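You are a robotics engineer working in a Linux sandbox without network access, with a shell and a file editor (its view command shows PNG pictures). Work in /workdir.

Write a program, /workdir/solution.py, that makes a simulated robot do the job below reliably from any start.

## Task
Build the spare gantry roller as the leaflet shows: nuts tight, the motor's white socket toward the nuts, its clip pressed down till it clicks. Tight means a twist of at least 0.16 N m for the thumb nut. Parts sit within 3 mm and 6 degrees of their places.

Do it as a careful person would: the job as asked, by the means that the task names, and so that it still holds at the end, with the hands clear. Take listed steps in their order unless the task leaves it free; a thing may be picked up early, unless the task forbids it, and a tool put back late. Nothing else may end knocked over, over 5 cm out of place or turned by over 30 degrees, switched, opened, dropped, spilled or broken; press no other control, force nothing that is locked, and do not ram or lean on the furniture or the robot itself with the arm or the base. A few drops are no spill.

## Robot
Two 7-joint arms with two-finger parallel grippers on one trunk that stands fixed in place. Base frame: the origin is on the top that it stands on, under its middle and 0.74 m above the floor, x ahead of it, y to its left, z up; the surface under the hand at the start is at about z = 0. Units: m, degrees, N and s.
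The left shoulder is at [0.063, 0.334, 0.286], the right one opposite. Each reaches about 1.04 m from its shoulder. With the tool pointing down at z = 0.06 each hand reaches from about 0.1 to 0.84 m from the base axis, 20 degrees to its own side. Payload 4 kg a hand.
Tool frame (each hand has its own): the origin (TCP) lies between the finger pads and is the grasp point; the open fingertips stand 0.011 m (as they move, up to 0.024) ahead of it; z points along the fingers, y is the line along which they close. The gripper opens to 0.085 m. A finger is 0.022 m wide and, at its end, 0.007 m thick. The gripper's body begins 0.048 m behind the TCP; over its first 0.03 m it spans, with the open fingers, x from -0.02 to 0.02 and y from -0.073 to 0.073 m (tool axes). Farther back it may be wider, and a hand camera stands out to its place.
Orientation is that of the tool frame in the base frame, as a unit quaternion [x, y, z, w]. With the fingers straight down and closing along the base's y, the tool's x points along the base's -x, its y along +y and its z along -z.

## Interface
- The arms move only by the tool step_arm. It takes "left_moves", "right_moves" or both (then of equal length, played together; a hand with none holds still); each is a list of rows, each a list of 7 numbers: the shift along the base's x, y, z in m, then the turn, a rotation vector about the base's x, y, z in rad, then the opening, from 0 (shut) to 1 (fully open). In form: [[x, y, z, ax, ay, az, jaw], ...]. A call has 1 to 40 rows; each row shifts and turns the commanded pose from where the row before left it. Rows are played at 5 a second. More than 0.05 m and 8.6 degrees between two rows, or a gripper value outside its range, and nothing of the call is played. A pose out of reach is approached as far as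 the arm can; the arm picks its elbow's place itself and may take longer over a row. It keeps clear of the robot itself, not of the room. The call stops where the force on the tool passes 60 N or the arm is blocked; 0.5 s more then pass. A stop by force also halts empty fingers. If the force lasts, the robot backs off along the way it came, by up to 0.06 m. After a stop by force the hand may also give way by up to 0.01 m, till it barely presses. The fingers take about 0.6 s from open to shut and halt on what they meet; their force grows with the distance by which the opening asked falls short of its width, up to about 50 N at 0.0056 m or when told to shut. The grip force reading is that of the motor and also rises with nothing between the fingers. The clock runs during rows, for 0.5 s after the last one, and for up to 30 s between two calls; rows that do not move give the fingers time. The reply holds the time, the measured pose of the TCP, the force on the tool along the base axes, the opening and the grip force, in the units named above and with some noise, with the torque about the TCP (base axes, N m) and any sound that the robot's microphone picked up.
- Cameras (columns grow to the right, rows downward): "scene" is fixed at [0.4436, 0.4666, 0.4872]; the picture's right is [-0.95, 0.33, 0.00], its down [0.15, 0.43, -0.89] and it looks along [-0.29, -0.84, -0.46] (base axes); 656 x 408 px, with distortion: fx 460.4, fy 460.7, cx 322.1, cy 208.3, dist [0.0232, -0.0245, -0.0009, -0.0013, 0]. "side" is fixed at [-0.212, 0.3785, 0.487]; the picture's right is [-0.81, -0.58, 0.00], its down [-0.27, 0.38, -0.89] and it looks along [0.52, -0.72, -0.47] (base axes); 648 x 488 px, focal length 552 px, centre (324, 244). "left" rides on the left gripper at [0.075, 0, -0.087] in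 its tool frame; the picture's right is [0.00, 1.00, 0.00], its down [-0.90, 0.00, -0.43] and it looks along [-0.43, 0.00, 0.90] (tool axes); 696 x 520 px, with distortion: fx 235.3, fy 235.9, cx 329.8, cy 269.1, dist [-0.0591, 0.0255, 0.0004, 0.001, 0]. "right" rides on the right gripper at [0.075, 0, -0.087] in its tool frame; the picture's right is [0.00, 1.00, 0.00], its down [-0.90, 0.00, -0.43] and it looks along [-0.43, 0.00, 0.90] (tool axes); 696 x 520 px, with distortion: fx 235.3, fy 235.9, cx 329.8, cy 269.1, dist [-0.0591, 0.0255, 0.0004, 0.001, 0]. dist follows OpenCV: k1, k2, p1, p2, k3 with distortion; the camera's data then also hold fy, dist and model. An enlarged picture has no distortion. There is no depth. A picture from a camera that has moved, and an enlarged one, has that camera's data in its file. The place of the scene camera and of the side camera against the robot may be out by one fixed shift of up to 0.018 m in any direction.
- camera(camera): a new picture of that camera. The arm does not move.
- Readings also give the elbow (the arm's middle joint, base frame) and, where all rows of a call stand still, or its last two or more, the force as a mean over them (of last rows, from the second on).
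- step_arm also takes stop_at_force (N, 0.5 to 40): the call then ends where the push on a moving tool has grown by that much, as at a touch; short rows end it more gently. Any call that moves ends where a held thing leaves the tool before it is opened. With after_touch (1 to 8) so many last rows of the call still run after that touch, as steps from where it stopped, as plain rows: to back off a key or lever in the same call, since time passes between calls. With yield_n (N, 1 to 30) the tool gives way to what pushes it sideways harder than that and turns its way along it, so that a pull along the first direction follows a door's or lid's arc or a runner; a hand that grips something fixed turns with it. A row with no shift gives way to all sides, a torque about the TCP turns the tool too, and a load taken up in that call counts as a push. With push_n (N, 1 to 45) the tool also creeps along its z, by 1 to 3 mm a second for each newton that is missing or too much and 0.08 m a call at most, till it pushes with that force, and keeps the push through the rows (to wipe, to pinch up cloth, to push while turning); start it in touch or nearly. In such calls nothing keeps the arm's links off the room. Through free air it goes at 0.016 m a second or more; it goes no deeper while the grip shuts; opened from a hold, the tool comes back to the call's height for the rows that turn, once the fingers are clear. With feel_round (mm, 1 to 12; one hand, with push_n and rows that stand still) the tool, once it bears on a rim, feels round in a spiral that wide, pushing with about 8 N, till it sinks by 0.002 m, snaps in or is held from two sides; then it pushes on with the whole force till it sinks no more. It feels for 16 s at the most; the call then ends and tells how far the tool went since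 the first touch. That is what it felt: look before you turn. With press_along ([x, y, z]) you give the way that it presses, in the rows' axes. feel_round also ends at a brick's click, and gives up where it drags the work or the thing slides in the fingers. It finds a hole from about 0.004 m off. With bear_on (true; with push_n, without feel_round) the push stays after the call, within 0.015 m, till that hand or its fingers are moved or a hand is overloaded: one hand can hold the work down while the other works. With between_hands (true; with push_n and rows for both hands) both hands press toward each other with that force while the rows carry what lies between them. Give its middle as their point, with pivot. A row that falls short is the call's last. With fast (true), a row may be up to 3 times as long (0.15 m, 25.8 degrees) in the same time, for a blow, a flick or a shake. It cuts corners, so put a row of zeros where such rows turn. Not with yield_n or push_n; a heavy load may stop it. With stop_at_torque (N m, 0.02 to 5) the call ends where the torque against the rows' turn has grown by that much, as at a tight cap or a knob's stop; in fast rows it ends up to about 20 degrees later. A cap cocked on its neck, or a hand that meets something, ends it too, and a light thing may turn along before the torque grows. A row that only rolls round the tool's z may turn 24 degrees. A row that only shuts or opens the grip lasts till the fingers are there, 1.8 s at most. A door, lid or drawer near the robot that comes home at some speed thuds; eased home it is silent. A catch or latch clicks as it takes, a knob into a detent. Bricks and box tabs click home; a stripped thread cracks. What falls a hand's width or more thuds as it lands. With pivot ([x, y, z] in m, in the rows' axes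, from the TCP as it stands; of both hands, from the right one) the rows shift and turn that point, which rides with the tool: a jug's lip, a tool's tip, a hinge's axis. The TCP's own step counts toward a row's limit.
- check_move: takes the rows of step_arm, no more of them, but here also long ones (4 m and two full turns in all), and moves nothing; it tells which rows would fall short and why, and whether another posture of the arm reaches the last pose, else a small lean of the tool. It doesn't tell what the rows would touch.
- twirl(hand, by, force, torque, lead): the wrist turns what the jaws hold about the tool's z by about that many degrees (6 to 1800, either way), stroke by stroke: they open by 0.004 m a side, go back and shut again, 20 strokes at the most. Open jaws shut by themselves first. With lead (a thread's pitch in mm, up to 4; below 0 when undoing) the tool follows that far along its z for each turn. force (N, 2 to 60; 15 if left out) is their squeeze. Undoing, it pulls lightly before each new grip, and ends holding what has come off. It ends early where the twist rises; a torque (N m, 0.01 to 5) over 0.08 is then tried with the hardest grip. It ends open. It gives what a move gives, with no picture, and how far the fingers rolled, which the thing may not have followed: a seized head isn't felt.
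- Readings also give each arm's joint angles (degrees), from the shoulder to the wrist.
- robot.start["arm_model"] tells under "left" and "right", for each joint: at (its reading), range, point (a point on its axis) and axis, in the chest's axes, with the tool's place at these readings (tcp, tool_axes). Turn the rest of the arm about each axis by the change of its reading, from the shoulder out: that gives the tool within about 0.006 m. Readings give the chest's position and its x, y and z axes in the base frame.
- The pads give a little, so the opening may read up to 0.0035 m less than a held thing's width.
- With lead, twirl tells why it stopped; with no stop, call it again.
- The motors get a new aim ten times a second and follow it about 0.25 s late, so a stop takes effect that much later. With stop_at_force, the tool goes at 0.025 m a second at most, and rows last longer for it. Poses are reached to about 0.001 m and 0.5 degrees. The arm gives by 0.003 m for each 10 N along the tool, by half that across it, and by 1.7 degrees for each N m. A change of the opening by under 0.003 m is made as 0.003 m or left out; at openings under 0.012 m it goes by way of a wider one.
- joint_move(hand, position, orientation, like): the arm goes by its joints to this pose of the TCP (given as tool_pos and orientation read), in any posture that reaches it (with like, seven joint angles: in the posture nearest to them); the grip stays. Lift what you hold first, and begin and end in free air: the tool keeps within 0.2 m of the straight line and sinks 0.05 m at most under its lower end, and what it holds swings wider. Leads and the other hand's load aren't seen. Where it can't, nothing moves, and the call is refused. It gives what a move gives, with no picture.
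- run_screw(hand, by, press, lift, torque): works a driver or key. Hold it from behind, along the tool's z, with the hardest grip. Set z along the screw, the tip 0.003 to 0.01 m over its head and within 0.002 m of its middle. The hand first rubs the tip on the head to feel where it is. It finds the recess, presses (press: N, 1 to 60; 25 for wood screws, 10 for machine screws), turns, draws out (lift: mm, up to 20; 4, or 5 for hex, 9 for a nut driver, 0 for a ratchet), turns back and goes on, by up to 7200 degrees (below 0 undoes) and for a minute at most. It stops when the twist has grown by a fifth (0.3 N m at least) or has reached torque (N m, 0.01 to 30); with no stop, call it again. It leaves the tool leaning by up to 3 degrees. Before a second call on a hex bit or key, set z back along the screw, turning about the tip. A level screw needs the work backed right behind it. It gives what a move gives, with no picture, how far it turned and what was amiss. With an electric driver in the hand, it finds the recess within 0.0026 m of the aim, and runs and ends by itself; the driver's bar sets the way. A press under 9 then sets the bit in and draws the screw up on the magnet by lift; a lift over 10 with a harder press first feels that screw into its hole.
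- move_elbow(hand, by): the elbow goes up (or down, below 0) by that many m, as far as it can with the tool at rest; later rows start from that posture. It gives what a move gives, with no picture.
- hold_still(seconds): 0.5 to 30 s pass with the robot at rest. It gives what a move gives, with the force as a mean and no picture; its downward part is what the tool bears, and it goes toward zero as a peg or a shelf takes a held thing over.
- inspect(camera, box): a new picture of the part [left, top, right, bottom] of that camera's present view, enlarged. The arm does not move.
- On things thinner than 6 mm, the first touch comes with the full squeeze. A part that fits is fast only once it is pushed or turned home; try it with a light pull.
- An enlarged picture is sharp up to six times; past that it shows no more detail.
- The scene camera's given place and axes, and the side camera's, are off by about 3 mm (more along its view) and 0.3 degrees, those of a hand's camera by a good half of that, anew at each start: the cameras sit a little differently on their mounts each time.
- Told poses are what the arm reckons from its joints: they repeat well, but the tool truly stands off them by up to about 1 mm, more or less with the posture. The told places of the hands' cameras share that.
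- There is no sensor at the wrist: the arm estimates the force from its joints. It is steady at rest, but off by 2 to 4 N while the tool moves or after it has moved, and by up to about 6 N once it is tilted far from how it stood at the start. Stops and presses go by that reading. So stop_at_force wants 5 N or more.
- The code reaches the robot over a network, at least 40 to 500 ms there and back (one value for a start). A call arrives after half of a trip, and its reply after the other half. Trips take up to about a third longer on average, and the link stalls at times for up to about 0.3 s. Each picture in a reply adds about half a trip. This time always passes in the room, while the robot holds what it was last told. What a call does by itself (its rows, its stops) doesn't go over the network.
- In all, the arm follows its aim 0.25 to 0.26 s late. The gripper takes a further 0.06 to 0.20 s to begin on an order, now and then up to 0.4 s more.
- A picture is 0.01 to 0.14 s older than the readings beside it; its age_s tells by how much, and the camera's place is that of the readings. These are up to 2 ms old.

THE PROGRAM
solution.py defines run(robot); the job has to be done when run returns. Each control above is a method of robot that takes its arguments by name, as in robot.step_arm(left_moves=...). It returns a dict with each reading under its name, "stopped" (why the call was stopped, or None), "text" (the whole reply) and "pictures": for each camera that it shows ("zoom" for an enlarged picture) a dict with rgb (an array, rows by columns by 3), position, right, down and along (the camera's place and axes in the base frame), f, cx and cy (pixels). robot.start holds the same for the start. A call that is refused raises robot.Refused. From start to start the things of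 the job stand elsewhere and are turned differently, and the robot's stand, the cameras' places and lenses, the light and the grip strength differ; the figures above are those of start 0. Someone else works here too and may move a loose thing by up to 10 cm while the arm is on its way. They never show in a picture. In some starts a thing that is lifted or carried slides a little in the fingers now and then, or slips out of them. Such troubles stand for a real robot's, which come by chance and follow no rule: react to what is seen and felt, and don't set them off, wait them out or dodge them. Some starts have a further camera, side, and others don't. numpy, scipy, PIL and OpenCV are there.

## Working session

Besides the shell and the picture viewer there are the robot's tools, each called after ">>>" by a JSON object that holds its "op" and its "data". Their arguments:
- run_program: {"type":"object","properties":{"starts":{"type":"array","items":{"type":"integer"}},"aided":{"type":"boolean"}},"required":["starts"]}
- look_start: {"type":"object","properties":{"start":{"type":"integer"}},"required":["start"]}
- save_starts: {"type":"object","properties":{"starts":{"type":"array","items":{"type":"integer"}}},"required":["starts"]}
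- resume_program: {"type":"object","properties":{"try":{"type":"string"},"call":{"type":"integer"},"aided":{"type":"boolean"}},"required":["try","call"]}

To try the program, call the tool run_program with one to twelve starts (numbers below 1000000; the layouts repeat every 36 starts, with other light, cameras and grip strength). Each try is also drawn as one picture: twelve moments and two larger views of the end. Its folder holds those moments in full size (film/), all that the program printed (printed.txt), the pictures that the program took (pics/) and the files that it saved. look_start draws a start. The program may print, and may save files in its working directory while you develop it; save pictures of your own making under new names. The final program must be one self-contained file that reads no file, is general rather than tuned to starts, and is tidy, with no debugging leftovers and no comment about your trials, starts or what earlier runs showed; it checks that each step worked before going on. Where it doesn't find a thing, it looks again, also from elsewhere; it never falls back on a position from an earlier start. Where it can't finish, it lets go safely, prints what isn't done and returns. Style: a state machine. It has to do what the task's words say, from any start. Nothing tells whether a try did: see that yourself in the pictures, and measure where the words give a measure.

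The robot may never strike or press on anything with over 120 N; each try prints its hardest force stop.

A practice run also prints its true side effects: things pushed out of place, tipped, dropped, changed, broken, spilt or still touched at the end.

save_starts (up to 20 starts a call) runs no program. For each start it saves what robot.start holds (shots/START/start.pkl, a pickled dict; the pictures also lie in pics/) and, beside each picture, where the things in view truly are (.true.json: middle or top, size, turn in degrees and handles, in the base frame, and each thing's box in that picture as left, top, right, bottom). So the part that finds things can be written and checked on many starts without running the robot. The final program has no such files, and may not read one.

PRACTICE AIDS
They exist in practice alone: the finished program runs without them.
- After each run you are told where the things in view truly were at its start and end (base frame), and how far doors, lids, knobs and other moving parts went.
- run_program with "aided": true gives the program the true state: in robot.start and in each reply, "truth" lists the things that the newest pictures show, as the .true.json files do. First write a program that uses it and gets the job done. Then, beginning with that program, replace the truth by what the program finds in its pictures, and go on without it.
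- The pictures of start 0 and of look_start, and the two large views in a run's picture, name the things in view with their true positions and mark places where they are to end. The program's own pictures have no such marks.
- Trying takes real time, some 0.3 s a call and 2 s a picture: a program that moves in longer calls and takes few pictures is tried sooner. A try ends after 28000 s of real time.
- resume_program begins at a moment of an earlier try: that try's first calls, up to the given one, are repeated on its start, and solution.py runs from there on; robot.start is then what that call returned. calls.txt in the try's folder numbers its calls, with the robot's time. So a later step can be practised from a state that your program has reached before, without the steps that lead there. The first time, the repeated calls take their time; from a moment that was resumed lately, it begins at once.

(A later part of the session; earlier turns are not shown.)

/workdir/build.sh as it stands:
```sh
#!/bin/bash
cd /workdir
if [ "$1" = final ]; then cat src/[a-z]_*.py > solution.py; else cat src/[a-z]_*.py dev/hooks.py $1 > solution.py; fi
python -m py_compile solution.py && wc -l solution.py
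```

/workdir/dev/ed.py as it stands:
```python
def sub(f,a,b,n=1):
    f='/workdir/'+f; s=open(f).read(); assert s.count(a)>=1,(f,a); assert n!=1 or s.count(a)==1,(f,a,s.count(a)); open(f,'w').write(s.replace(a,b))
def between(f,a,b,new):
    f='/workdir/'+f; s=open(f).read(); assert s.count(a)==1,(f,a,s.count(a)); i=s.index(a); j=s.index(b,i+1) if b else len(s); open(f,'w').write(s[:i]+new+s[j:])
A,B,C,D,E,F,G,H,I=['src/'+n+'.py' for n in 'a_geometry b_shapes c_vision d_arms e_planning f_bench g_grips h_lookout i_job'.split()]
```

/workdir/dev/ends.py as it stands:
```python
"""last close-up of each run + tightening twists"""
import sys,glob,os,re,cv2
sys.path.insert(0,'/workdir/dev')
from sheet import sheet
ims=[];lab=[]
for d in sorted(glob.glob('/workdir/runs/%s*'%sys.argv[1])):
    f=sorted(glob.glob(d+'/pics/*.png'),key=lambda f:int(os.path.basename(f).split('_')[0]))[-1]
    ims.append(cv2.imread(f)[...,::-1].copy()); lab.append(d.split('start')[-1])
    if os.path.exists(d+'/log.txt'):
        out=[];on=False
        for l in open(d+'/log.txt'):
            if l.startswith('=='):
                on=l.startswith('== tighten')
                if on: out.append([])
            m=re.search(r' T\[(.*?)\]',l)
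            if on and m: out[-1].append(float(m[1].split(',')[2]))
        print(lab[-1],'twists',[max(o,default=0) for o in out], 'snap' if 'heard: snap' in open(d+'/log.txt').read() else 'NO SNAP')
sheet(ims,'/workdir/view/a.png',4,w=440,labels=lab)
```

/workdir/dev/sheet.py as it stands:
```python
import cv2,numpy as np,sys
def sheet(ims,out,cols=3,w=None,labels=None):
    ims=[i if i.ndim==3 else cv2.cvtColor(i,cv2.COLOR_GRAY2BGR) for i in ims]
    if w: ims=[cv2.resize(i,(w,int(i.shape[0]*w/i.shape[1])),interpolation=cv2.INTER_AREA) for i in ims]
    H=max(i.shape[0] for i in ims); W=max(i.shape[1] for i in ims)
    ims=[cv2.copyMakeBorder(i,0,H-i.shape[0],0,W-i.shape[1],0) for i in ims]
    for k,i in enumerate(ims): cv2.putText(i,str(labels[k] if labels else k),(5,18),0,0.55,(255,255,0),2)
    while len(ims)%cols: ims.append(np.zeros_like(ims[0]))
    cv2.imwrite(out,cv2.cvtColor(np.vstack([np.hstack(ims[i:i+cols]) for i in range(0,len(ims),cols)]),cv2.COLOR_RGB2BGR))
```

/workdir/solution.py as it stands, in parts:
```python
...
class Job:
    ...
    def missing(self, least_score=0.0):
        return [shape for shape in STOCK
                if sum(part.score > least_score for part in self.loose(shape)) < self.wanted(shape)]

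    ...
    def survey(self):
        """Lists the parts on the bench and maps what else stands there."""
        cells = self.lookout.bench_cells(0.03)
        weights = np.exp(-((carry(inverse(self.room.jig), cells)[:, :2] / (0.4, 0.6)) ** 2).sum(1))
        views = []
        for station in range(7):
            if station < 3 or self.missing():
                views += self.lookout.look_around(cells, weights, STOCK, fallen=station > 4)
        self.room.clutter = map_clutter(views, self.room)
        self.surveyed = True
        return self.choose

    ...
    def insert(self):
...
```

>>> {"op": "run_program", "data": {"starts": [361,366,371,376,381,386,391,395]}}

```text
start 361: the program ran to its end; ended at 945 s after 432 calls; force stops 0; side effects: none; picture: runs/043_start361/film.png
truly, at the start (base frame, m): spacer middle [0.183, -0.148, 0.005], turned 95.0 degrees; spacer middle [0.305, -0.146, 0.005], turned 9.0 degrees; grooved wheel middle [0.17, 0.361, 0.007], turned -73.0 degrees; spacer middle [0.382, 0.273, 0.005], turned -146.0 degrees; spacer middle [0.282, 0.115, 0.005], turned -171.0 degrees; grooved wheel middle [0.089, 0.014, 0.007], turned 85.0 degrees; spacer middle [0.275, 0.283, 0.005], turned -26.0 degrees; spacer middle [0.339, 0.207, 0.005], turned -130.0 degrees; grooved wheel middle [0.229, 0.208, 0.007], turned 77.0 degrees; belt idler middle [0.106, 0.091, 0.006], turned 100.0 degrees; belt idler middle [0.33, 0.151, 0.006], turned -64.0 degrees; motor plate middle [0.09, 0.172, 0.011], turned 37.0 degrees; stepper motor middle [0.113, -0.143, 0.038], turned 82.0 degrees; thumb nut middle [0.194, -0.488, 0.009], turned -144.0 degrees; thumb nut middle [0.136, -0.239, 0.009], turned -13.0 degrees; thumb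 nut middle [0.343, -0.262, 0.009], turned 70.0 degrees
truly, at the end (base frame, m): spacer middle [0.18, -0.029, 0.021], turned 96.0 degrees; spacer middle [0.231, 0.013, 0.021], turned 35.0 degrees; grooved wheel middle [0.231, -0.072, 0.033], turned -30.0 degrees; spacer middle [0.18, -0.029, 0.045], turned -148.0 degrees; spacer middle [0.23, -0.072, 0.021], turned 169.0 degrees; grooved wheel middle [0.18, -0.029, 0.033], turned 90.0 degrees; spacer middle [0.231, -0.072, 0.045], turned -39.0 degrees; spacer middle [0.231, 0.013, 0.045], turned -130.0 degrees; grooved wheel middle [0.231, 0.013, 0.033], turned 95.0 degrees; belt idler middle [0.257, -0.044, 0.037], turned 85.0 degrees; belt idler middle [0.257, -0.016, 0.037], turned -54.0 degrees; motor plate middle [0.234, -0.029, 0.061], turned -90.0 degrees; stepper motor middle [0.276, -0.029, 0.067], turned -90.0 degrees; thumb nut middle [0.231, -0.072, 0.067], turned 8.0 degrees; thumb nut middle [0.18, -0.029, 0.067], turned -1.0 degrees; thumb nut middle [0.232, 0.012, 0.067], turned 73.0 degrees
A nut stands fast at a twist of 0.46 N m.
A nut stands fast at a twist of 0.31 N m.
A nut stands fast at a twist of 0.32 N m.
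The clip has clicked; the gantry roller is built.

start 366: the program ran to its end; ended at 1220 s after 494 calls; force stops 0; side effects: none; picture: runs/043_start366/film.png
truly, at the start (base frame, m): spacer middle [0.175, -0.001, 0.005], turned 73.0 degrees; spacer middle [0.145, 0.066, 0.005], turned -47.0 degrees; grooved wheel middle [0.097, 0.228, 0.007], turned -19.0 degrees; spacer middle [0.366, 0.093, 0.005], turned -129.0 degrees; spacer middle [0.167, 0.132, 0.005], turned 68.0 degrees; grooved wheel middle [0.232, 0.313, 0.007], turned 7.0 degrees; spacer middle [0.303, 0.086, 0.005], turned -106.0 degrees; spacer middle [0.323, 0.188, 0.005], turned 107.0 degrees; grooved wheel middle [0.37, 0.153, 0.007], turned -15.0 degrees; belt idler middle [0.381, 0.032, 0.006], turned -28.0 degrees; belt idler middle [0.398, 0.248, 0.006], turned -85.0 degrees; motor plate middle [0.369, -0.206, 0.022], turned -102.0 degrees; stepper motor middle [0.463, -0.345, 0.038], turned -74.0 degrees; thumb nut middle [0.151, -0.052, 0.009], turned -21.0 degrees; thumb nut middle [0.471, -0.41, 0.009], turned -123.0 degrees; thumb nut middle [0.413, -0.461, 0.009], turned -156.0 degrees
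truly, at the end (base frame, m): spacer middle [0.281, -0.072, 0.021], turned 9.0 degrees; spacer middle [0.282, 0.012, 0.045], turned -68.0 degrees; grooved wheel middle [0.281, -0.072, 0.033], turned 9.0 degrees; spacer middle [0.23, -0.029, 0.021], turned -123.0 degrees; spacer middle [0.28, -0.072, 0.045], turned 37.0 degrees; grooved wheel middle [0.23, -0.029, 0.033], turned -3.0 degrees; spacer middle [0.282, 0.013, 0.021], turned 178.0 degrees; spacer middle [0.23, -0.029, 0.045], turned 110.0 degrees; grooved wheel middle [0.282, 0.012, 0.033], turned -2.0 degrees; belt idler middle [0.307, -0.044, 0.037], turned 40.0 degrees; belt idler middle [0.308, -0.016, 0.037], turned -100.0 degrees; motor plate middle [0.284, -0.03, 0.061], turned -91.0 degrees; stepper motor middle [0.326, -0.03, 0.067], turned -90.0 degrees; thumb nut middle [0.282, 0.012, 0.067], turned -134.0 degrees; thumb nut middle [0.281, -0.072, 0.067], turned -87.0 degrees; thumb nut middle [0.23, -0.029, 0.067], turned 134.0 degrees
pick: the fingers did not get the spacer
A nut stands fast at a twist of 0.42 N m.
A nut stands fast at a twist of 0.53 N m.
A nut stands fast at a twist of 0.43 N m.
pick: the right arm was stopped: stopped in row 8 (right hand): the held thing left the tool; the commanded pose is now the measured one
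bring: the right arm was stopped: stopped (right hand): the held thing left the tool; the commanded pose is now the measured one
The clip has clicked; the gantry roller is built.

start 371: the program ran to its end; ended at 958 s after 466 calls; force stops 0; side effects: none; picture: runs/043_start371/film.png
truly, at the start (base frame, m): spacer middle [0.381, 0.325, 0.005], turned -143.0 degrees; spacer middle [0.3, 0.117, 0.005], turned -73.0 degrees; grooved wheel middle [0.399, -0.094, 0.007], turned -155.0 degrees; spacer middle [0.321, 0.345, 0.005], turned -68.0 degrees; spacer middle [0.177, -0.055, 0.005], turned 177.0 degrees; grooved wheel middle [0.148, 0.338, 0.007], turned -11.0 degrees; spacer middle [0.282, -0.161, 0.005], turned -134.0 degrees; spacer middle [0.133, -0.078, 0.005], turned -108.0 degrees; grooved wheel middle [0.197, 0.088, 0.007], turned -159.0 degrees; belt idler middle [0.257, 0.283, 0.006], turned 138.0 degrees; belt idler middle [0.305, 0.271, 0.006], turned -38.0 degrees; motor plate middle [0.158, -0.199, 0.013], turned 178.0 degrees; stepper motor middle [0.391, -0.266, 0.038], turned 8.0 degrees; thumb nut middle [0.18, -0.433, 0.009], turned -84.0 degrees; thumb nut middle [0.334, -0.336, 0.009], turned -167.0 degrees; thumb nut middle [0.176, -0.305, 0.009], turned -95.0 degrees
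truly, at the end (base frame, m): spacer middle [0.281, -0.072, 0.045], turned 157.0 degrees; spacer middle [0.281, -0.072, 0.021], turned -89.0 degrees; grooved wheel middle [0.281, -0.072, 0.033], turned -111.0 degrees; spacer middle [0.23, -0.029, 0.045], turned -39.0 degrees; spacer middle [0.23, -0.029, 0.021], turned 175.0 degrees; grooved wheel middle [0.23, -0.029, 0.033], turned -10.0 degrees; spacer middle [0.282, 0.012, 0.021], turned -126.0 degrees; spacer middle [0.282, 0.012, 0.045], turned -154.0 degrees; grooved wheel middle [0.282, 0.012, 0.033], turned -174.0 degrees; belt idler middle [0.308, -0.016, 0.037], turned 130.0 degrees; belt idler middle [0.307, -0.044, 0.037], turned -83.0 degrees; motor plate middle [0.284, -0.029, 0.061], turned -90.0 degrees; stepper motor middle [0.326, -0.029, 0.067], turned -90.0 degrees; thumb nut middle [0.281, -0.072, 0.067], turned -64.0 degrees; thumb nut middle [0.282, 0.012, 0.067], turned 151.0 degrees; thumb nut middle [0.23, -0.029, 0.067], turned -116.0 degrees
A nut stands fast at a twist of 0.73 N m.
A nut stands fast at a twist of 0.61 N m.
A nut stands fast at a twist of 0.78 N m.
The clip has clicked; the gantry roller is built.

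start 376: the program ran to its end; ended at 972 s after 443 calls; force stops 0; side effects: none; picture: runs/043_start376/film.png
truly, at the start (base frame, m): spacer middle [0.402, -0.141, 0.005], turned -23.0 degrees; spacer middle [0.365, -0.177, 0.005], turned -148.0 degrees; grooved wheel middle [0.102, -0.091, 0.007], turned 164.0 degrees; spacer middle [0.192, -0.244, 0.005], turned -71.0 degrees; spacer middle [0.429, -0.277, 0.005], turned 151.0 degrees; grooved wheel middle [0.281, -0.141, 0.007], turned -127.0 degrees; spacer middle [0.179, -0.195, 0.005], turned 58.0 degrees; spacer middle [0.131, -0.188, 0.005], turned 140.0 degrees; grooved wheel middle [0.348, -0.014, 0.007], turned -167.0 degrees; belt idler middle [0.139, -0.032, 0.006], turned -145.0 degrees; belt idler middle [0.416, -0.196, 0.006], turned 96.0 degrees; motor plate middle [0.139, -0.531, 0.011], turned -174.0 degrees; stepper motor middle [0.41, -0.482, 0.038], turned -12.0 degrees; thumb nut middle [0.509, -0.759, 0.009], turned 47.0 degrees; thumb nut middle [0.326, -0.806, 0.009], turned -96.0 degrees; thumb nut middle [0.309, -0.434, 0.009], turned -43.0 degrees
truly, at the end (base frame, m): spacer middle [0.28, -0.372, 0.045], turned -55.0 degrees; spacer middle [0.229, -0.329, 0.021], turned 165.0 degrees; grooved wheel middle [0.229, -0.329, 0.033], turned 179.0 degrees; spacer middle [0.229, -0.329, 0.045], turned -41.0 degrees; spacer middle [0.281, -0.288, 0.021], turned 107.0 degrees; grooved wheel middle [0.281, -0.288, 0.033], turned -125.0 degrees; spacer middle [0.28, -0.372, 0.021], turned 89.0 degrees; spacer middle [0.281, -0.288, 0.045], turned 154.0 degrees; grooved wheel middle [0.28, -0.372, 0.033], turned -151.0 degrees; belt idler middle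 [0.307, -0.344, 0.037], turned -115.0 degrees; belt idler middle [0.307, -0.316, 0.037], turned 97.0 degrees; motor plate middle [0.284, -0.33, 0.061], turned -91.0 degrees; stepper motor middle [0.326, -0.331, 0.067], turned -91.0 degrees; thumb nut middle [0.229, -0.329, 0.067], turned -7.0 degrees; thumb nut middle [0.28, -0.372, 0.067], turned -47.0 degrees; thumb nut middle [0.282, -0.288, 0.067], turned -125.0 degrees
A nut stands fast at a twist of 0.39 N m.
A nut stands fast at a twist of 0.45 N m.
A nut stands fast at a twist of 0.27 N m.
The clip has clicked; the gantry roller is built.

start 381: the program ran to its end; ended at 901 s after 420 calls; force stops 0; side effects: none; picture: runs/043_start381/film.png
truly, at the start (base frame, m): spacer middle [0.444, 0.242, 0.005], turned 26.0 degrees; spacer middle [0.424, -0.005, 0.005], turned -57.0 degrees; grooved wheel middle [0.177, 0.099, 0.007], turned -51.0 degrees; spacer middle [0.11, 0.042, 0.005], turned -154.0 degrees; spacer middle [0.175, 0.048, 0.005], turned -27.0 degrees; grooved wheel middle [0.234, 0.367, 0.007], turned -81.0 degrees; spacer middle [0.339, 0.206, 0.005], turned 169.0 degrees; spacer middle [0.159, -0.038, 0.005], turned 15.0 degrees; grooved wheel middle [0.135, 0.199, 0.007], turned 173.0 degrees; belt idler middle [0.368, 0.079, 0.006], turned -131.0 degrees; belt idler middle [0.321, 0.27, 0.006], turned 120.0 degrees; motor plate middle [0.234, -0.2, 0.025], turned 60.0 degrees; stepper motor middle [0.081, -0.169, 0.038], turned -155.0 degrees; thumb nut middle [0.094, -0.247, 0.009], turned 131.0 degrees; thumb nut middle [0.378, -0.495, 0.009], turned 17.0 degrees; thumb nut middle [0.387, -0.127, 0.009], turned 76.0 degrees
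truly, at the end (base frame, m): spacer middle [0.23, -0.029, 0.045], turned 22.0 degrees; spacer middle [0.282, 0.012, 0.021], turned -43.0 degrees; grooved wheel middle [0.282, 0.012, 0.033], turned -80.0 degrees; spacer middle [0.282, 0.012, 0.045], turned 160.0 degrees; spacer middle [0.281, -0.072, 0.021], turned -73.0 degrees; grooved wheel middle [0.23, -0.029, 0.033], turned -96.0 degrees; spacer middle [0.281, -0.071, 0.045], turned 153.0 degrees; spacer middle [0.23, -0.029, 0.021], turned 9.0 degrees; grooved wheel middle [0.281, -0.072, 0.033], turned -171.0 degrees; belt idler middle [0.308, -0.016, 0.037], turned -116.0 degrees; belt idler middle [0.307, -0.044, 0.037], turned 99.0 degrees; motor plate middle [0.284, -0.029, 0.061], turned -90.0 degrees; stepper motor middle [0.326, -0.029, 0.067], turned -90.0 degrees; thumb nut middle [0.23, -0.029, 0.067], turned 115.0 degrees; thumb nut middle [0.281, -0.072, 0.067], turned 6.0 degrees; thumb nut middle [0.282, 0.012, 0.067], turned -32.0 degrees
A nut stands fast at a twist of 0.59 N m.
A nut stands fast at a twist of 0.74 N m.
A nut stands fast at a twist of 0.84 N m.
The clip has clicked; the gantry roller is built.

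start 386: the program ran to its end; ended at 965 s after 465 calls; force stops 0; side effects: none; picture: runs/043_start386/film.png
truly, at the start (base frame, m): spacer middle [0.415, 0.114, 0.005], turned -174.0 degrees; spacer middle [0.12, 0.13, 0.005], turned -9.0 degrees; grooved wheel middle [0.286, 0.176, 0.007], turned -176.0 degrees; spacer middle [0.243, 0.243, 0.005], turned -175.0 degrees; spacer middle [0.385, 0.199, 0.005], turned 70.0 degrees; grooved wheel middle [0.022, 0.208, 0.007], turned 166.0 degrees; spacer middle [0.362, 0.107, 0.005], turned -114.0 degrees; spacer middle [0.295, 0.068, 0.005], turned -132.0 degrees; grooved wheel middle [0.329, 0.333, 0.007], turned 31.0 degrees; belt idler middle [0.182, 0.072, 0.006], turned -17.0 degrees; belt idler middle [0.385, 0.16, 0.006], turned -156.0 degrees; motor plate middle [0.216, -0.236, 0.022], turned -40.0 degrees; stepper motor middle [0.184, -0.369, 0.024], turned 54.0 degrees; thumb nut middle [0.494, -0.308, 0.009], turned -139.0 degrees; thumb nut middle [0.164, 0.022, 0.009], turned -117.0 degrees; thumb nut middle [0.373, -0.17, 0.009], turned -47.0 degrees
truly, at the end (base frame, m): spacer middle [0.23, -0.029, 0.021], turned -162.0 degrees; spacer middle [0.281, 0.013, 0.045], turned -45.0 degrees; grooved wheel middle [0.282, 0.013, 0.033], turned 171.0 degrees; spacer middle [0.229, -0.029, 0.045], turned 174.0 degrees; spacer middle [0.281, -0.071, 0.045], turned 58.0 degrees; grooved wheel middle [0.281, -0.071, 0.033], turned 49.0 degrees; spacer middle [0.281, -0.071, 0.021], turned 179.0 degrees; spacer middle [0.282, 0.012, 0.021], turned -129.0 degrees; grooved wheel middle [0.229, -0.029, 0.033], turned 12.0 degrees; belt idler middle [0.307, -0.044,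 0.037], turned -59.0 degrees; belt idler middle [0.307, -0.016, 0.037], turned -166.0 degrees; motor plate middle [0.283, -0.029, 0.061], turned -90.0 degrees; stepper motor middle [0.326, -0.029, 0.067], turned -90.0 degrees; thumb nut middle [0.229, -0.029, 0.067], turned 165.0 degrees; thumb nut middle [0.281, 0.012, 0.067], turned 139.0 degrees; thumb nut middle [0.281, -0.072, 0.067], turned -80.0 degrees
bring: the right arm was stopped: stopped (right hand): the held thing left the tool; the commanded pose is now the measured one
A nut stands fast at a twist of 0.29 N m.
A nut stands fast at a twist of 0.44 N m.
A nut stands fast at a twist of 0.43 N m.
The clip has clicked; the gantry roller is built.

start 391: the program ran to its end; ended at 971 s after 446 calls; force stops 0; side effects: none; picture: runs/043_start391/film.png
truly, at the start (base frame, m): spacer middle [0.091, -0.043, 0.005], turned -28.0 degrees; spacer middle [0.222, 0.085, 0.005], turned -10.0 degrees; grooved wheel middle [0.377, -0.027, 0.007], turned 90.0 degrees; spacer middle [0.245, -0.082, 0.005], turned -43.0 degrees; spacer middle [0.367, -0.222, 0.005], turned 111.0 degrees; grooved wheel middle [0.395, -0.169, 0.007], turned 153.0 degrees; spacer middle [0.481, -0.081, 0.005], turned -142.0 degrees; spacer middle [0.291, -0.091, 0.005], turned 142.0 degrees; grooved wheel middle [0.188, -0.034, 0.007], turned 60.0 degrees; belt idler middle [0.283, -0.153, 0.006], turned 18.0 degrees; belt idler middle [0.231, -0.216, 0.006], turned -26.0 degrees; motor plate middle [0.219, -0.555, 0.025], turned 139.0 degrees; stepper motor middle [0.247, -0.788, 0.038], turned 62.0 degrees; thumb nut middle [0.346, -0.641, 0.009], turned -90.0 degrees; thumb nut middle [0.399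, -0.387, 0.009], turned -71.0 degrees; thumb nut middle [0.061, -0.587, 0.009], turned -117.0 degrees
truly, at the end (base frame, m): spacer middle [0.28, -0.372, 0.045], turned -11.0 degrees; grooved wheel middle [0.229, -0.329, 0.033], turned 88.0 degrees; spacer middle [0.229, -0.329, 0.021], turned -17.0 degrees; spacer middle [0.281, -0.288, 0.021], turned 34.0 degrees; grooved wheel middle [0.281, -0.288, 0.033], turned 94.0 degrees; spacer middle [0.281, -0.288, 0.045], turned 158.0 degrees; spacer middle [0.28, -0.372, 0.021], turned 157.0 degrees; grooved wheel middle [0.281, -0.372, 0.033], turned 61.0 degrees; belt idler middle [0.307, -0.316, 0.037], turned -20.0 degrees; belt idler middle [0.307, -0.344, 0.037], turned -41.0 degrees; motor plate middle [0.284, -0.33, 0.061], turned -90.0 degrees; stepper motor middle [0.325, -0.33, 0.067], turned -90.0 degrees; thumb nut middle [0.281, -0.372, 0.067], turned -55.0 degrees; thumb nut middle [0.282, -0.288, 0.067], turned -32.0 degrees; thumb nut middle [0.23, -0.329, 0.067], turned -117.0 degrees; motor clip middle [0.329, -0.33, 0.083], turned -90.0 degrees
A nut stands fast at a twist of 0.44 N m.
A nut stands fast at a twist of 0.61 N m.
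A nut stands fast at a twist of 0.30 N m.
The clip has clicked; the gantry roller is built.

start 395: the program ran to its end; ended at 1271 s after 491 calls; force stops 0; side effects: none; picture: runs/043_start395/film.png
truly, at the start (base frame, m): spacer middle [0.308, -0.238, 0.005], turned 124.0 degrees; spacer middle [0.173, -0.163, 0.005], turned -146.0 degrees; grooved wheel middle [0.363, -0.053, 0.007], turned 136.0 degrees; spacer middle [0.295, -0.103, 0.005], turned -53.0 degrees; spacer middle [0.159, -0.052, 0.005], turned 10.0 degrees; grooved wheel middle [0.395, -0.241, 0.007], turned -65.0 degrees; spacer middle [0.237, -0.157, 0.005], turned -127.0 degrees; spacer middle [0.205, -0.094, 0.005], turned -127.0 degrees; grooved wheel middle [0.169, -0.23, 0.007], turned -26.0 degrees; belt idler middle [0.037, -0.17, 0.006], turned 136.0 degrees; belt idler middle [0.072, -0.071, 0.006], turned -34.0 degrees; motor plate middle [0.146, -0.488, 0.02], turned 63.0 degrees; stepper motor middle [0.439, -0.585, 0.038], turned -71.0 degrees; thumb nut middle [0.286, -0.616, 0.009], turned 2.0 degrees; thumb nut middle [0.361, -0.431, 0.009], turned -39.0 degrees; thumb nut middle [0.146, -0.583, 0.009], turned 120.0 degrees
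truly, at the end (base frame, m): spacer middle [0.23, -0.329, 0.045], turned 130.0 degrees; spacer middle [0.281, -0.372, 0.021], turned 142.0 degrees; grooved wheel middle [0.23, -0.329, 0.033], turned 119.0 degrees; spacer middle [0.23, -0.329, 0.021], turned -18.0 degrees; spacer middle [0.281, -0.372, 0.045], turned 80.0 degrees; grooved wheel middle [0.282, -0.288, 0.033], turned -85.0 degrees; spacer middle [0.282, -0.288, 0.021], turned 170.0 degrees; spacer middle [0.282, -0.288, 0.045], turned -168.0 degrees; grooved wheel middle [0.281, -0.372, 0.033], turned -23.0 degrees; motor plate middle [0.284, -0.33, 0.061], turned -91.0 degrees; stepper motor middle [0.326, -0.33, 0.067], turned -91.0 degrees; thumb nut middle [0.281, -0.372, 0.067], turned 56.0 degrees; thumb nut middle [0.282, -0.288, 0.067], turned -79.0 degrees; thumb nut middle [0.23, -0.329, 0.067], turned 43.0 degrees; motor clip middle [0.329, -0.33, 0.083], turned -91.0 degrees; bolt plate middle [0.283, -0.33, 0.036], turned -91.0 degrees
pick: the right arm was stopped: stopped in row 5 (right hand): the held thing left the tool; the commanded pose is now the measured one
bring: the right arm was stopped: stopped (right hand): the held thing left the tool; the commanded pose is now the measured one
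A nut stands fast at a twist of 0.66 N m.
A nut stands fast at a twist of 0.30 N m.
A nut stands fast at a twist of 0.35 N m.
choose: no way to take the motor
The clip has clicked; the gantry roller is built.
```

```bash
cd /workdir && python dev/ends.py 043; grep -n "TROUBLE\|^plan motor\|^parts" runs/043_start395/log.txt | tail -9 | cut -c1-220
```

```text
361 twists [0.46, 0.31, 0.32] snap
366 twists [0.42, 0.53, 0.43] snap
371 twists [0.73, 0.61, 0.78] snap
376 twists [0.39, 0.45, 0.27] snap
381 twists [0.59, 0.74, 0.84] snap
386 twists [0.29, 0.44, 0.43] snap
391 twists [0.44, 0.61, 0.3] snap
395 twists [0.66, 0.3, 0.35] snap
30:parts wheel 395,-240,6/0 0.67; nut 360,-429,9/0 0.64; spacer 237,-155,4/0 0.55; spacer 308,-236,4/0 0.55; motor 215,-495,51/90 0.50; nut 146,-580,9/0 0.72; wheel 169,-228,6/0 0.71; clip 410,-722,10/90 0.81; nut 287,-6
346:TROUBLE in pick : the right arm was stopped: stopped in row 5 (right hand): the held thing left the tool; the commanded pose is now the measured one
355:parts nut 360,-429,9/0 0.64; motor 215,-495,51/90 0.50; nut 146,-580,9/0 0.72; clip 410,-722,10/90 0.81; nut 287,-615,9/0 0.78; plate 147,-488,16/6 0.81
370:TROUBLE in bring : the right arm was stopped: stopped (right hand): the held thing left the tool; the commanded pose is now the measured one
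380:parts nut 360,-429,9/0 0.64; motor 215,-495,51/90 0.50; nut 146,-580,9/0 0.72; clip 410,-722,10/90 0.81; nut 287,-615,9/0 0.78; plate 385,-146,7/0 0.84
746:TROUBLE in choose : no way to take the motor
768:parts clip 410,-722,10/90 0.81; motor 443,-584,27/0 0.71
770:plan motor [443.1, -584.2, 27.6, 19.3, 0.9] right pitch 0 cost 26.2 pick 19.2 place 1.6 [-34.  30.   0.  98.  -1.  51.  54.] [-39.  11. -44. 128.  11.  44. -13.] 
```

View /workdir/view/a.png

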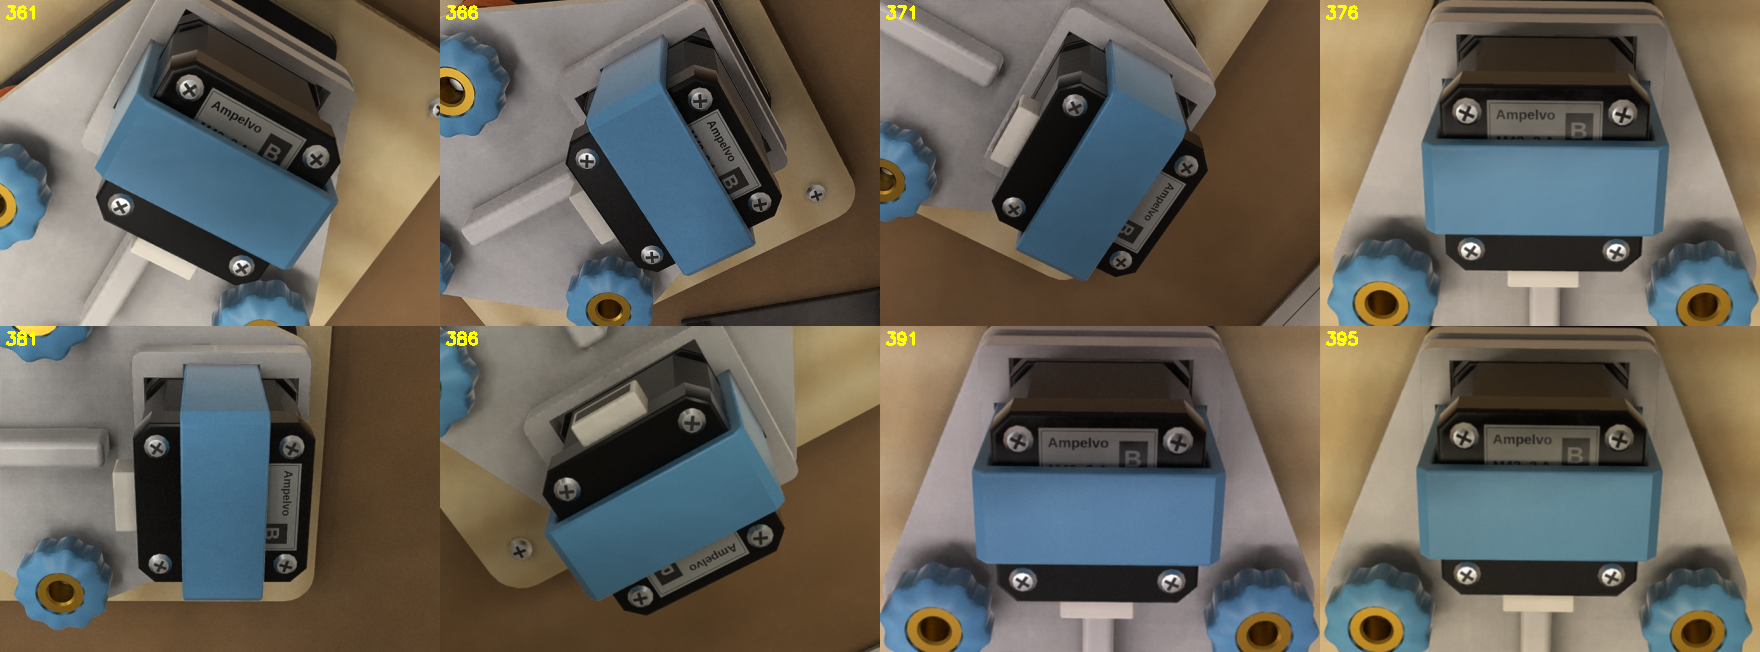

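```bash
cd /workdir && for f in runs/04[13]_start*/log.txt runs/03[5-9]_start*/log.txt; do echo -n "$(echo $f | cut -d/ -f2): "; grep -m1 "^parts" $f | python -c "
import sys,re
l=sys.stdin.read()[6:]
P=[x.split() for x in l.split('; ')]
print([' '.join(p) for p in P if p[0] in ('motor',)], 'n',len(P),'min',sorted((float(p[2]),p[0]) for p in P)[:2])"; done; sed -n 1,30p runs/043_start395/log.txt | cut -c1-100
```

```text
041_start301: ['motor 16,-242,26/0 0.76'] n 17 min [(0.57, 'idler'), (0.57, 'spacer')]
041_start312: ['motor 27,-90,27/0 0.60'] n 17 min [(0.6, 'motor'), (0.61, 'nut')]
041_start323: ['motor 441,-584,27/0 0.77'] n 17 min [(0.52, 'spacer'), (0.6, 'spacer')]
041_start334: ['motor 164,-605,28/0 0.85'] n 17 min [(0.65, 'nut'), (0.65, 'spacer')]
043_start361: ['motor 110,-142,28/0 0.80'] n 17 min [(0.67, 'spacer'), (0.69, 'spacer')]
043_start366: ['motor 467,-345,29/0 0.82'] n 17 min [(0.59, 'nut'), (0.64, 'spacer')]
043_start371: ['motor 390,-264,28/0 0.87'] n 17 min [(0.62, 'wheel'), (0.68, 'spacer')]
043_start376: ['motor 410,-479,27/0 0.83'] n 17 min [(0.59, 'spacer'), (0.63, 'spacer')]
043_start381: ['motor 81,-171,27/0 0.81'] n 17 min [(0.63, 'spacer'), (0.68, 'spacer')]
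043_start386: ['motor 192,-374,23/90 0.77'] n 17 min [(0.58, 'nut'), (0.6, 'spacer')]
043_start391: ['motor 243,-786,26/0 0.80'] n 17 min [(0.58, 'nut'), (0.59, 'spacer')]
043_start395: ['motor 215,-495,51/90 0.50'] n 17 min [(0.5, 'motor'), (0.55, 'spacer')]
035_start151: ['motor 279,-366,20/90 0.61'] n 17 min [(0.47, 'idler'), (0.54, 'nut')]
035_start152: ['motor 184,-523,27/0 0.76'] n 17 min [(0.65, 'spacer'), (0.65, 'spacer')]
035_start154: ['motor 164,-606,28/0 0.83'] n 17 min [(0.61, 'nut'), (0.62, 'spacer')]
035_start156: ['motor 401,-285,20/90 0.61'] n 17 min [(0.59, 'spacer'), (0.61, 'motor')]
035_start164: ['motor 354,-348,28/0 0.83', 'motor 230,-403,20/90 0.42'] n 18 min [(0.42, 'motor'), (0.69, 'spacer')]
035_start170: ['motor 191,-376,20/90 0.68'] n 17 min [(0.57, 'nut'), (0.58, 'spacer')]
035_start171: ['motor 227,-358,27/0 0.77'] n 17 min [(0.61, 'spacer'), (0.62, 'spacer')]
035_start173: ['motor 255,-207,20/90 0.41', 'motor 389,-394,28/0 0.86'] n 18 min [(0.41, 'motor'), (0.63, 'spacer')]
036_start147: ['motor 246,-522,27/0 0.87'] n 17 min [(0.63, 'spacer'), (0.67, 'spacer')]
036_start148: ['motor 72,-130,27/0 0.80'] n 17 min [(0.63, 'spacer'), (0.64, 'spacer')]
036_start149: ['motor 450,-385,28/0 0.86'] n 17 min [(0.6, 'nut'), (0.6, 'spacer')]
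036_start150: ['motor 466,-344,28/0 0.84'] n 17 min [(0.59, 'nut'), (0.6, 'spacer')]
036_start152: ['motor 184,-523,27/0 0.77', 'motor 216,-412,21/90 0.44'] n 18 min [(0.44, 'motor'), (0.65, 'spacer')]
036_start163: ['motor 218,-661,20/90 0.40', 'motor 64,-623,27/0 0.81'] n 18 min [(0.4, 'motor'), (0.63, 'spacer')]
036_start172: ['motor 150,-607,28/0 0.72', 'motor 288,-475,22/89 0.41'] n 18 min [(0.41, 'motor'), (0.56, 'wheel')]
037_start189: ['motor 37,-151,27/0 0.78'] n 17 min [(0.6, 'spacer'), (0.61, 'spacer')]
037_start191: ['motor 389,-263,28/0 0.88'] n 17 min [(0.61, 'wheel'), (0.69, 'nut')]
037_start193: ['motor 17,-244,27/0 0.53'] n 17 min [(0.53, 'motor'), (0.56, 'spacer')]
037_start201: ['motor 241,-385,20/90 0.45', 'motor 80,-171,27/0 0.74'] n 18 min [(0.45, 'motor'), (0.6, 'spacer')]
037_start202: ['motor 149,-309,28/0 0.75'] n 17 min [(0.66, 'spacer'), (0.67, 'spacer')]
037_start204: ['motor 28,-90,27/0 0.72'] n 17 min [(0.62, 'nut'), (0.68, 'spacer')]
037_start205: ['motor 393,-684,27/0 0.80'] n 17 min [(0.62, 'spacer'), (0.64, 'spacer')]
037_start214: ['motor 106,-172,27/0 0.77'] n 17 min [(0.62, 'spacer'), (0.62, 'spacer')]
038_start191: ['motor 394,-123,26/90 0.69'] n 2 min [(0.69, 'motor'), (0.87, 'clip')]
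039_start214: ['motor 21,-85,20/81 0.67'] n 2 min [(0.67, 'motor'), (0.87, 'clip')]
== orient
== survey
#1 t4.4 r5 cpu-0.0 joint_move right  -> [ 280.  -331.6  199.6] F[2.7, 2.8, 2.3] gap85.0 gf0 q[ 70 -1
#2 t5.8 r6 cpu0.0 hold_still 
#3 t5.8 r7 cpu0.0 inspect right
#4 t13.3 r10 cpu0.1 joint_move right  -> [ 280.1 -331.5  199.8] F[2.0, 1.0, 1.6] gap85.0 gf0 q[ 68 -
#5 t14.8 r11 cpu0.0 hold_still 
#6 t14.8 r11 cpu0.0 inspect right
#7 t22.3 r15 cpu0.1 joint_move right  -> [ 280.2 -331.6  199.5] F[1.3, 0.5, 1.4] gap85.0 gf0 q[  70 
#8 t23.7 r15 cpu0.0 hold_still 
#9 t23.7 r16 cpu0.0 inspect right
mount [-0.7  2.3 -3.6 -0.2 -0.1 -0. ] jig [280.9, -329.5, 0.0, -0.1, 0.0]
#10 t38.9 r23 cpu0.1 joint_move right  -> [ 280.1 -351.3  349.5] F[0.9, 0.6, -0.7] gap85.0 gf0 q[ 70
#11 t38.9 r24 cpu0.0 camera right
#12 t38.9 r25 cpu0.0 inspect right
#13 t38.9 r30 cpu2.4 inspect right
#14 t38.9 r41 cpu3.3 inspect right
#15 t52.4 r48 cpu1.6 joint_move right  -> [ 179.9 -649.7  349.9] F[2.2, 1.7, 0.9] gap85.0 gf0 q[ 43 
#16 t52.4 r49 cpu0.0 camera right
#17 t52.4 r50 cpu0.0 inspect right
#18 t52.4 r65 cpu3.7 inspect right
#19 t52.4 r69 cpu1.5 inspect right
#20 t66.4 r82 cpu4.2 joint_move left  -> [546.6 283.9 542.3] F[2.1, -0.8, -0.6] gap85.0 gf0 q[ 29  1
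#21 t70.6 r85 cpu0.0 joint_move right  -> [280.6 -48.9 350.2] F[3.3, 0.5, -1.9] gap85.0 gf0 q[96  7 
#22 t70.6 r85 cpu0.0 camera right
#23 t70.6 r86 cpu0.0 inspect right
#24 t70.6 r92 cpu1.5 inspect right
#25 t70.6 r98 cpu1.7 inspect right
#26 t70.6 r115 cpu4.5 inspect right
parts wheel 395,-240,6/0 0.67; nut 360,-429,9/0 0.64; spacer 237,-155,4/0 0.55; spacer 308,-236,4/0 
```

```bash
cd /workdir && python - <<'X'
import sys; sys.path.insert(0,'dev')
from ed import *
sub(I,"            if station < 3 or self.missing():","            if station < 3 or self.missing(0.52 if station < 5 else 0):")
X
./build.sh final && awk 'length>120' solution.py && python - <<'X'
import ast,re,collections
src=open('/workdir/solution.py').read(); t=ast.parse(src)
names=collections.Counter(re.findall(r'[A-Za-z_]\w*',src))
defs=set()
for n in ast.walk(t):
    if isinstance(n,(ast.FunctionDef,ast.ClassDef)): defs.add(n.name)
    if isinstance(n,ast.Name) and isinstance(n.ctx,ast.Store): defs.add(n.id)
    if isinstance(n,ast.Attribute) and isinstance(n.ctx,ast.Store): defs.add(n.attr)
    if isinstance(n,ast.alias): defs.add(n.asname or n.name)
print('once:',[d for d in defs if names[d]==1])
for f in ast.walk(t):
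    if isinstance(f,ast.FunctionDef):
        st={n.id for n in ast.walk(f) if isinstance(n,ast.Name) and isinstance(n.ctx,ast.Store)}|{a.arg for a in f.args.args}
        ld={n.id for n in ast.walk(f) if isinstance(n,ast.Name) and isinstance(n.ctx,ast.Load)}
        u=st-ld-{'_','self'}
        if u: print(f.name,u)
X
grep -n -i "open(\|truth\|debug\|trial\|sleep\|imwrite\|pickle\|\bstart [0-9]" solution.py; grep -n "print(" solution.py; sed -n 1,32p solution.py; grep -n "# " solution.py | grep -v "# --" | cut -c1-170
```

```text
2437 solution.py
once: ['run']
search {'score'}
2032:                print(f"{state.__name__}: {trouble}")
2317:                print(f"A nut stands fast at a twist of {twist:.2f} N m.")
2418:        print("The clip has clicked; the gantry roller is built.")
2432:        print("Not done:", ", ".join(shape.name for shape, _ in self.todo))
"""Builds the spare gantry roller on its jig.

The parts are found by fitting their known shapes to the hand cameras' pictures.
A small planner picks the hand, the grip and the arm's posture, and a state
machine takes every part through finding, picking, seating and checking.
Poses are 4 x 4 matrices in metres; the drawings of the parts are in millimetres.
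"""
import contextlib
import copy
import functools
import itertools
import re
from dataclasses import dataclass, replace

import cv2
import numpy as np
from scipy import ndimage
from scipy.optimize import least_squares
from scipy.spatial import ConvexHull, cKDTree
from scipy.spatial.transform import Rotation

MM = 0.001
DEG = np.pi / 180
HANDS = ("left", "right")


# ---------------------------------------------------------------- geometry

def norm(vectors):
    return np.linalg.norm(vectors, axis=-1)


642:    support: float = 0.0    # share of the expected edges that the pictures show
643:    colour: float = 0.0     # share of the patches that have the expected colour
644:    seen: float = 0.0       # share of the thing's edges that lie in plain view
714:CAMERA = shift(0.075, 0, -0.087) @ turn("y", -25.46) @ turn("z", 90)    # in the tool's frame, as built
854:        self.clicked = False    # whether a catch has been heard to take
875:        self.offset = step_between(self.first_view.pose, self.pose @ CAMERA)    # of the camera's told places
877:        self.order = self.pose    # the pose last commanded, from which further rows count
997:STEEPEST = 52    # degrees that the tool may lean from upright
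998:SWEEP = 125      # degrees that it may roll to either side while it turns a nut
1018:        self.ghosts = []    # sightings that came to nothing
1019:        self.tried = []     # poses of the tool that have not led on with the present part
1046:                  for solid in part.solids()[:3]]   # it stands on its pulley, and gets a wider berth
1275:WORK_AREA = np.array([(-0.34, -0.6), (0.38, 0.54)])     # in the jig's frame
1544:    pose: np.ndarray    # the tool in the part's frame
1546:    opening: float      # the gap on the way in and out
1549:    drop: float         # how far over its seat a ring is let go, where the fingers reach below it
1614:DRAG_STANCES = (    # costs and poses of the shut fingertips on a ring's top: flat, on a short edge or on a long one
2002:PATIENCE = 12       # setbacks with one part before the job is given up
2003:NUT_TWIST = 0.25    # N m that must be felt; tight is 0.16
2006:NUT_GAP = 0.035     # of the fingers between two strokes
2021:        self.in_hand = None     # the held part's pose in the tool's frame
2022:        self.goal = None        # the pose in which it is to be let go
2023:        self.turned = 0         # degrees that the present nut has gone down its bolt
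2024:        self.last_seen = None   # where a part was before it went missing
2025:        self.unfinished = None  # the state that goes on with a part that is on the jig already
```

```bash
cd /workdir && cp solution.py final_044.py
```

```text
(no output)
```

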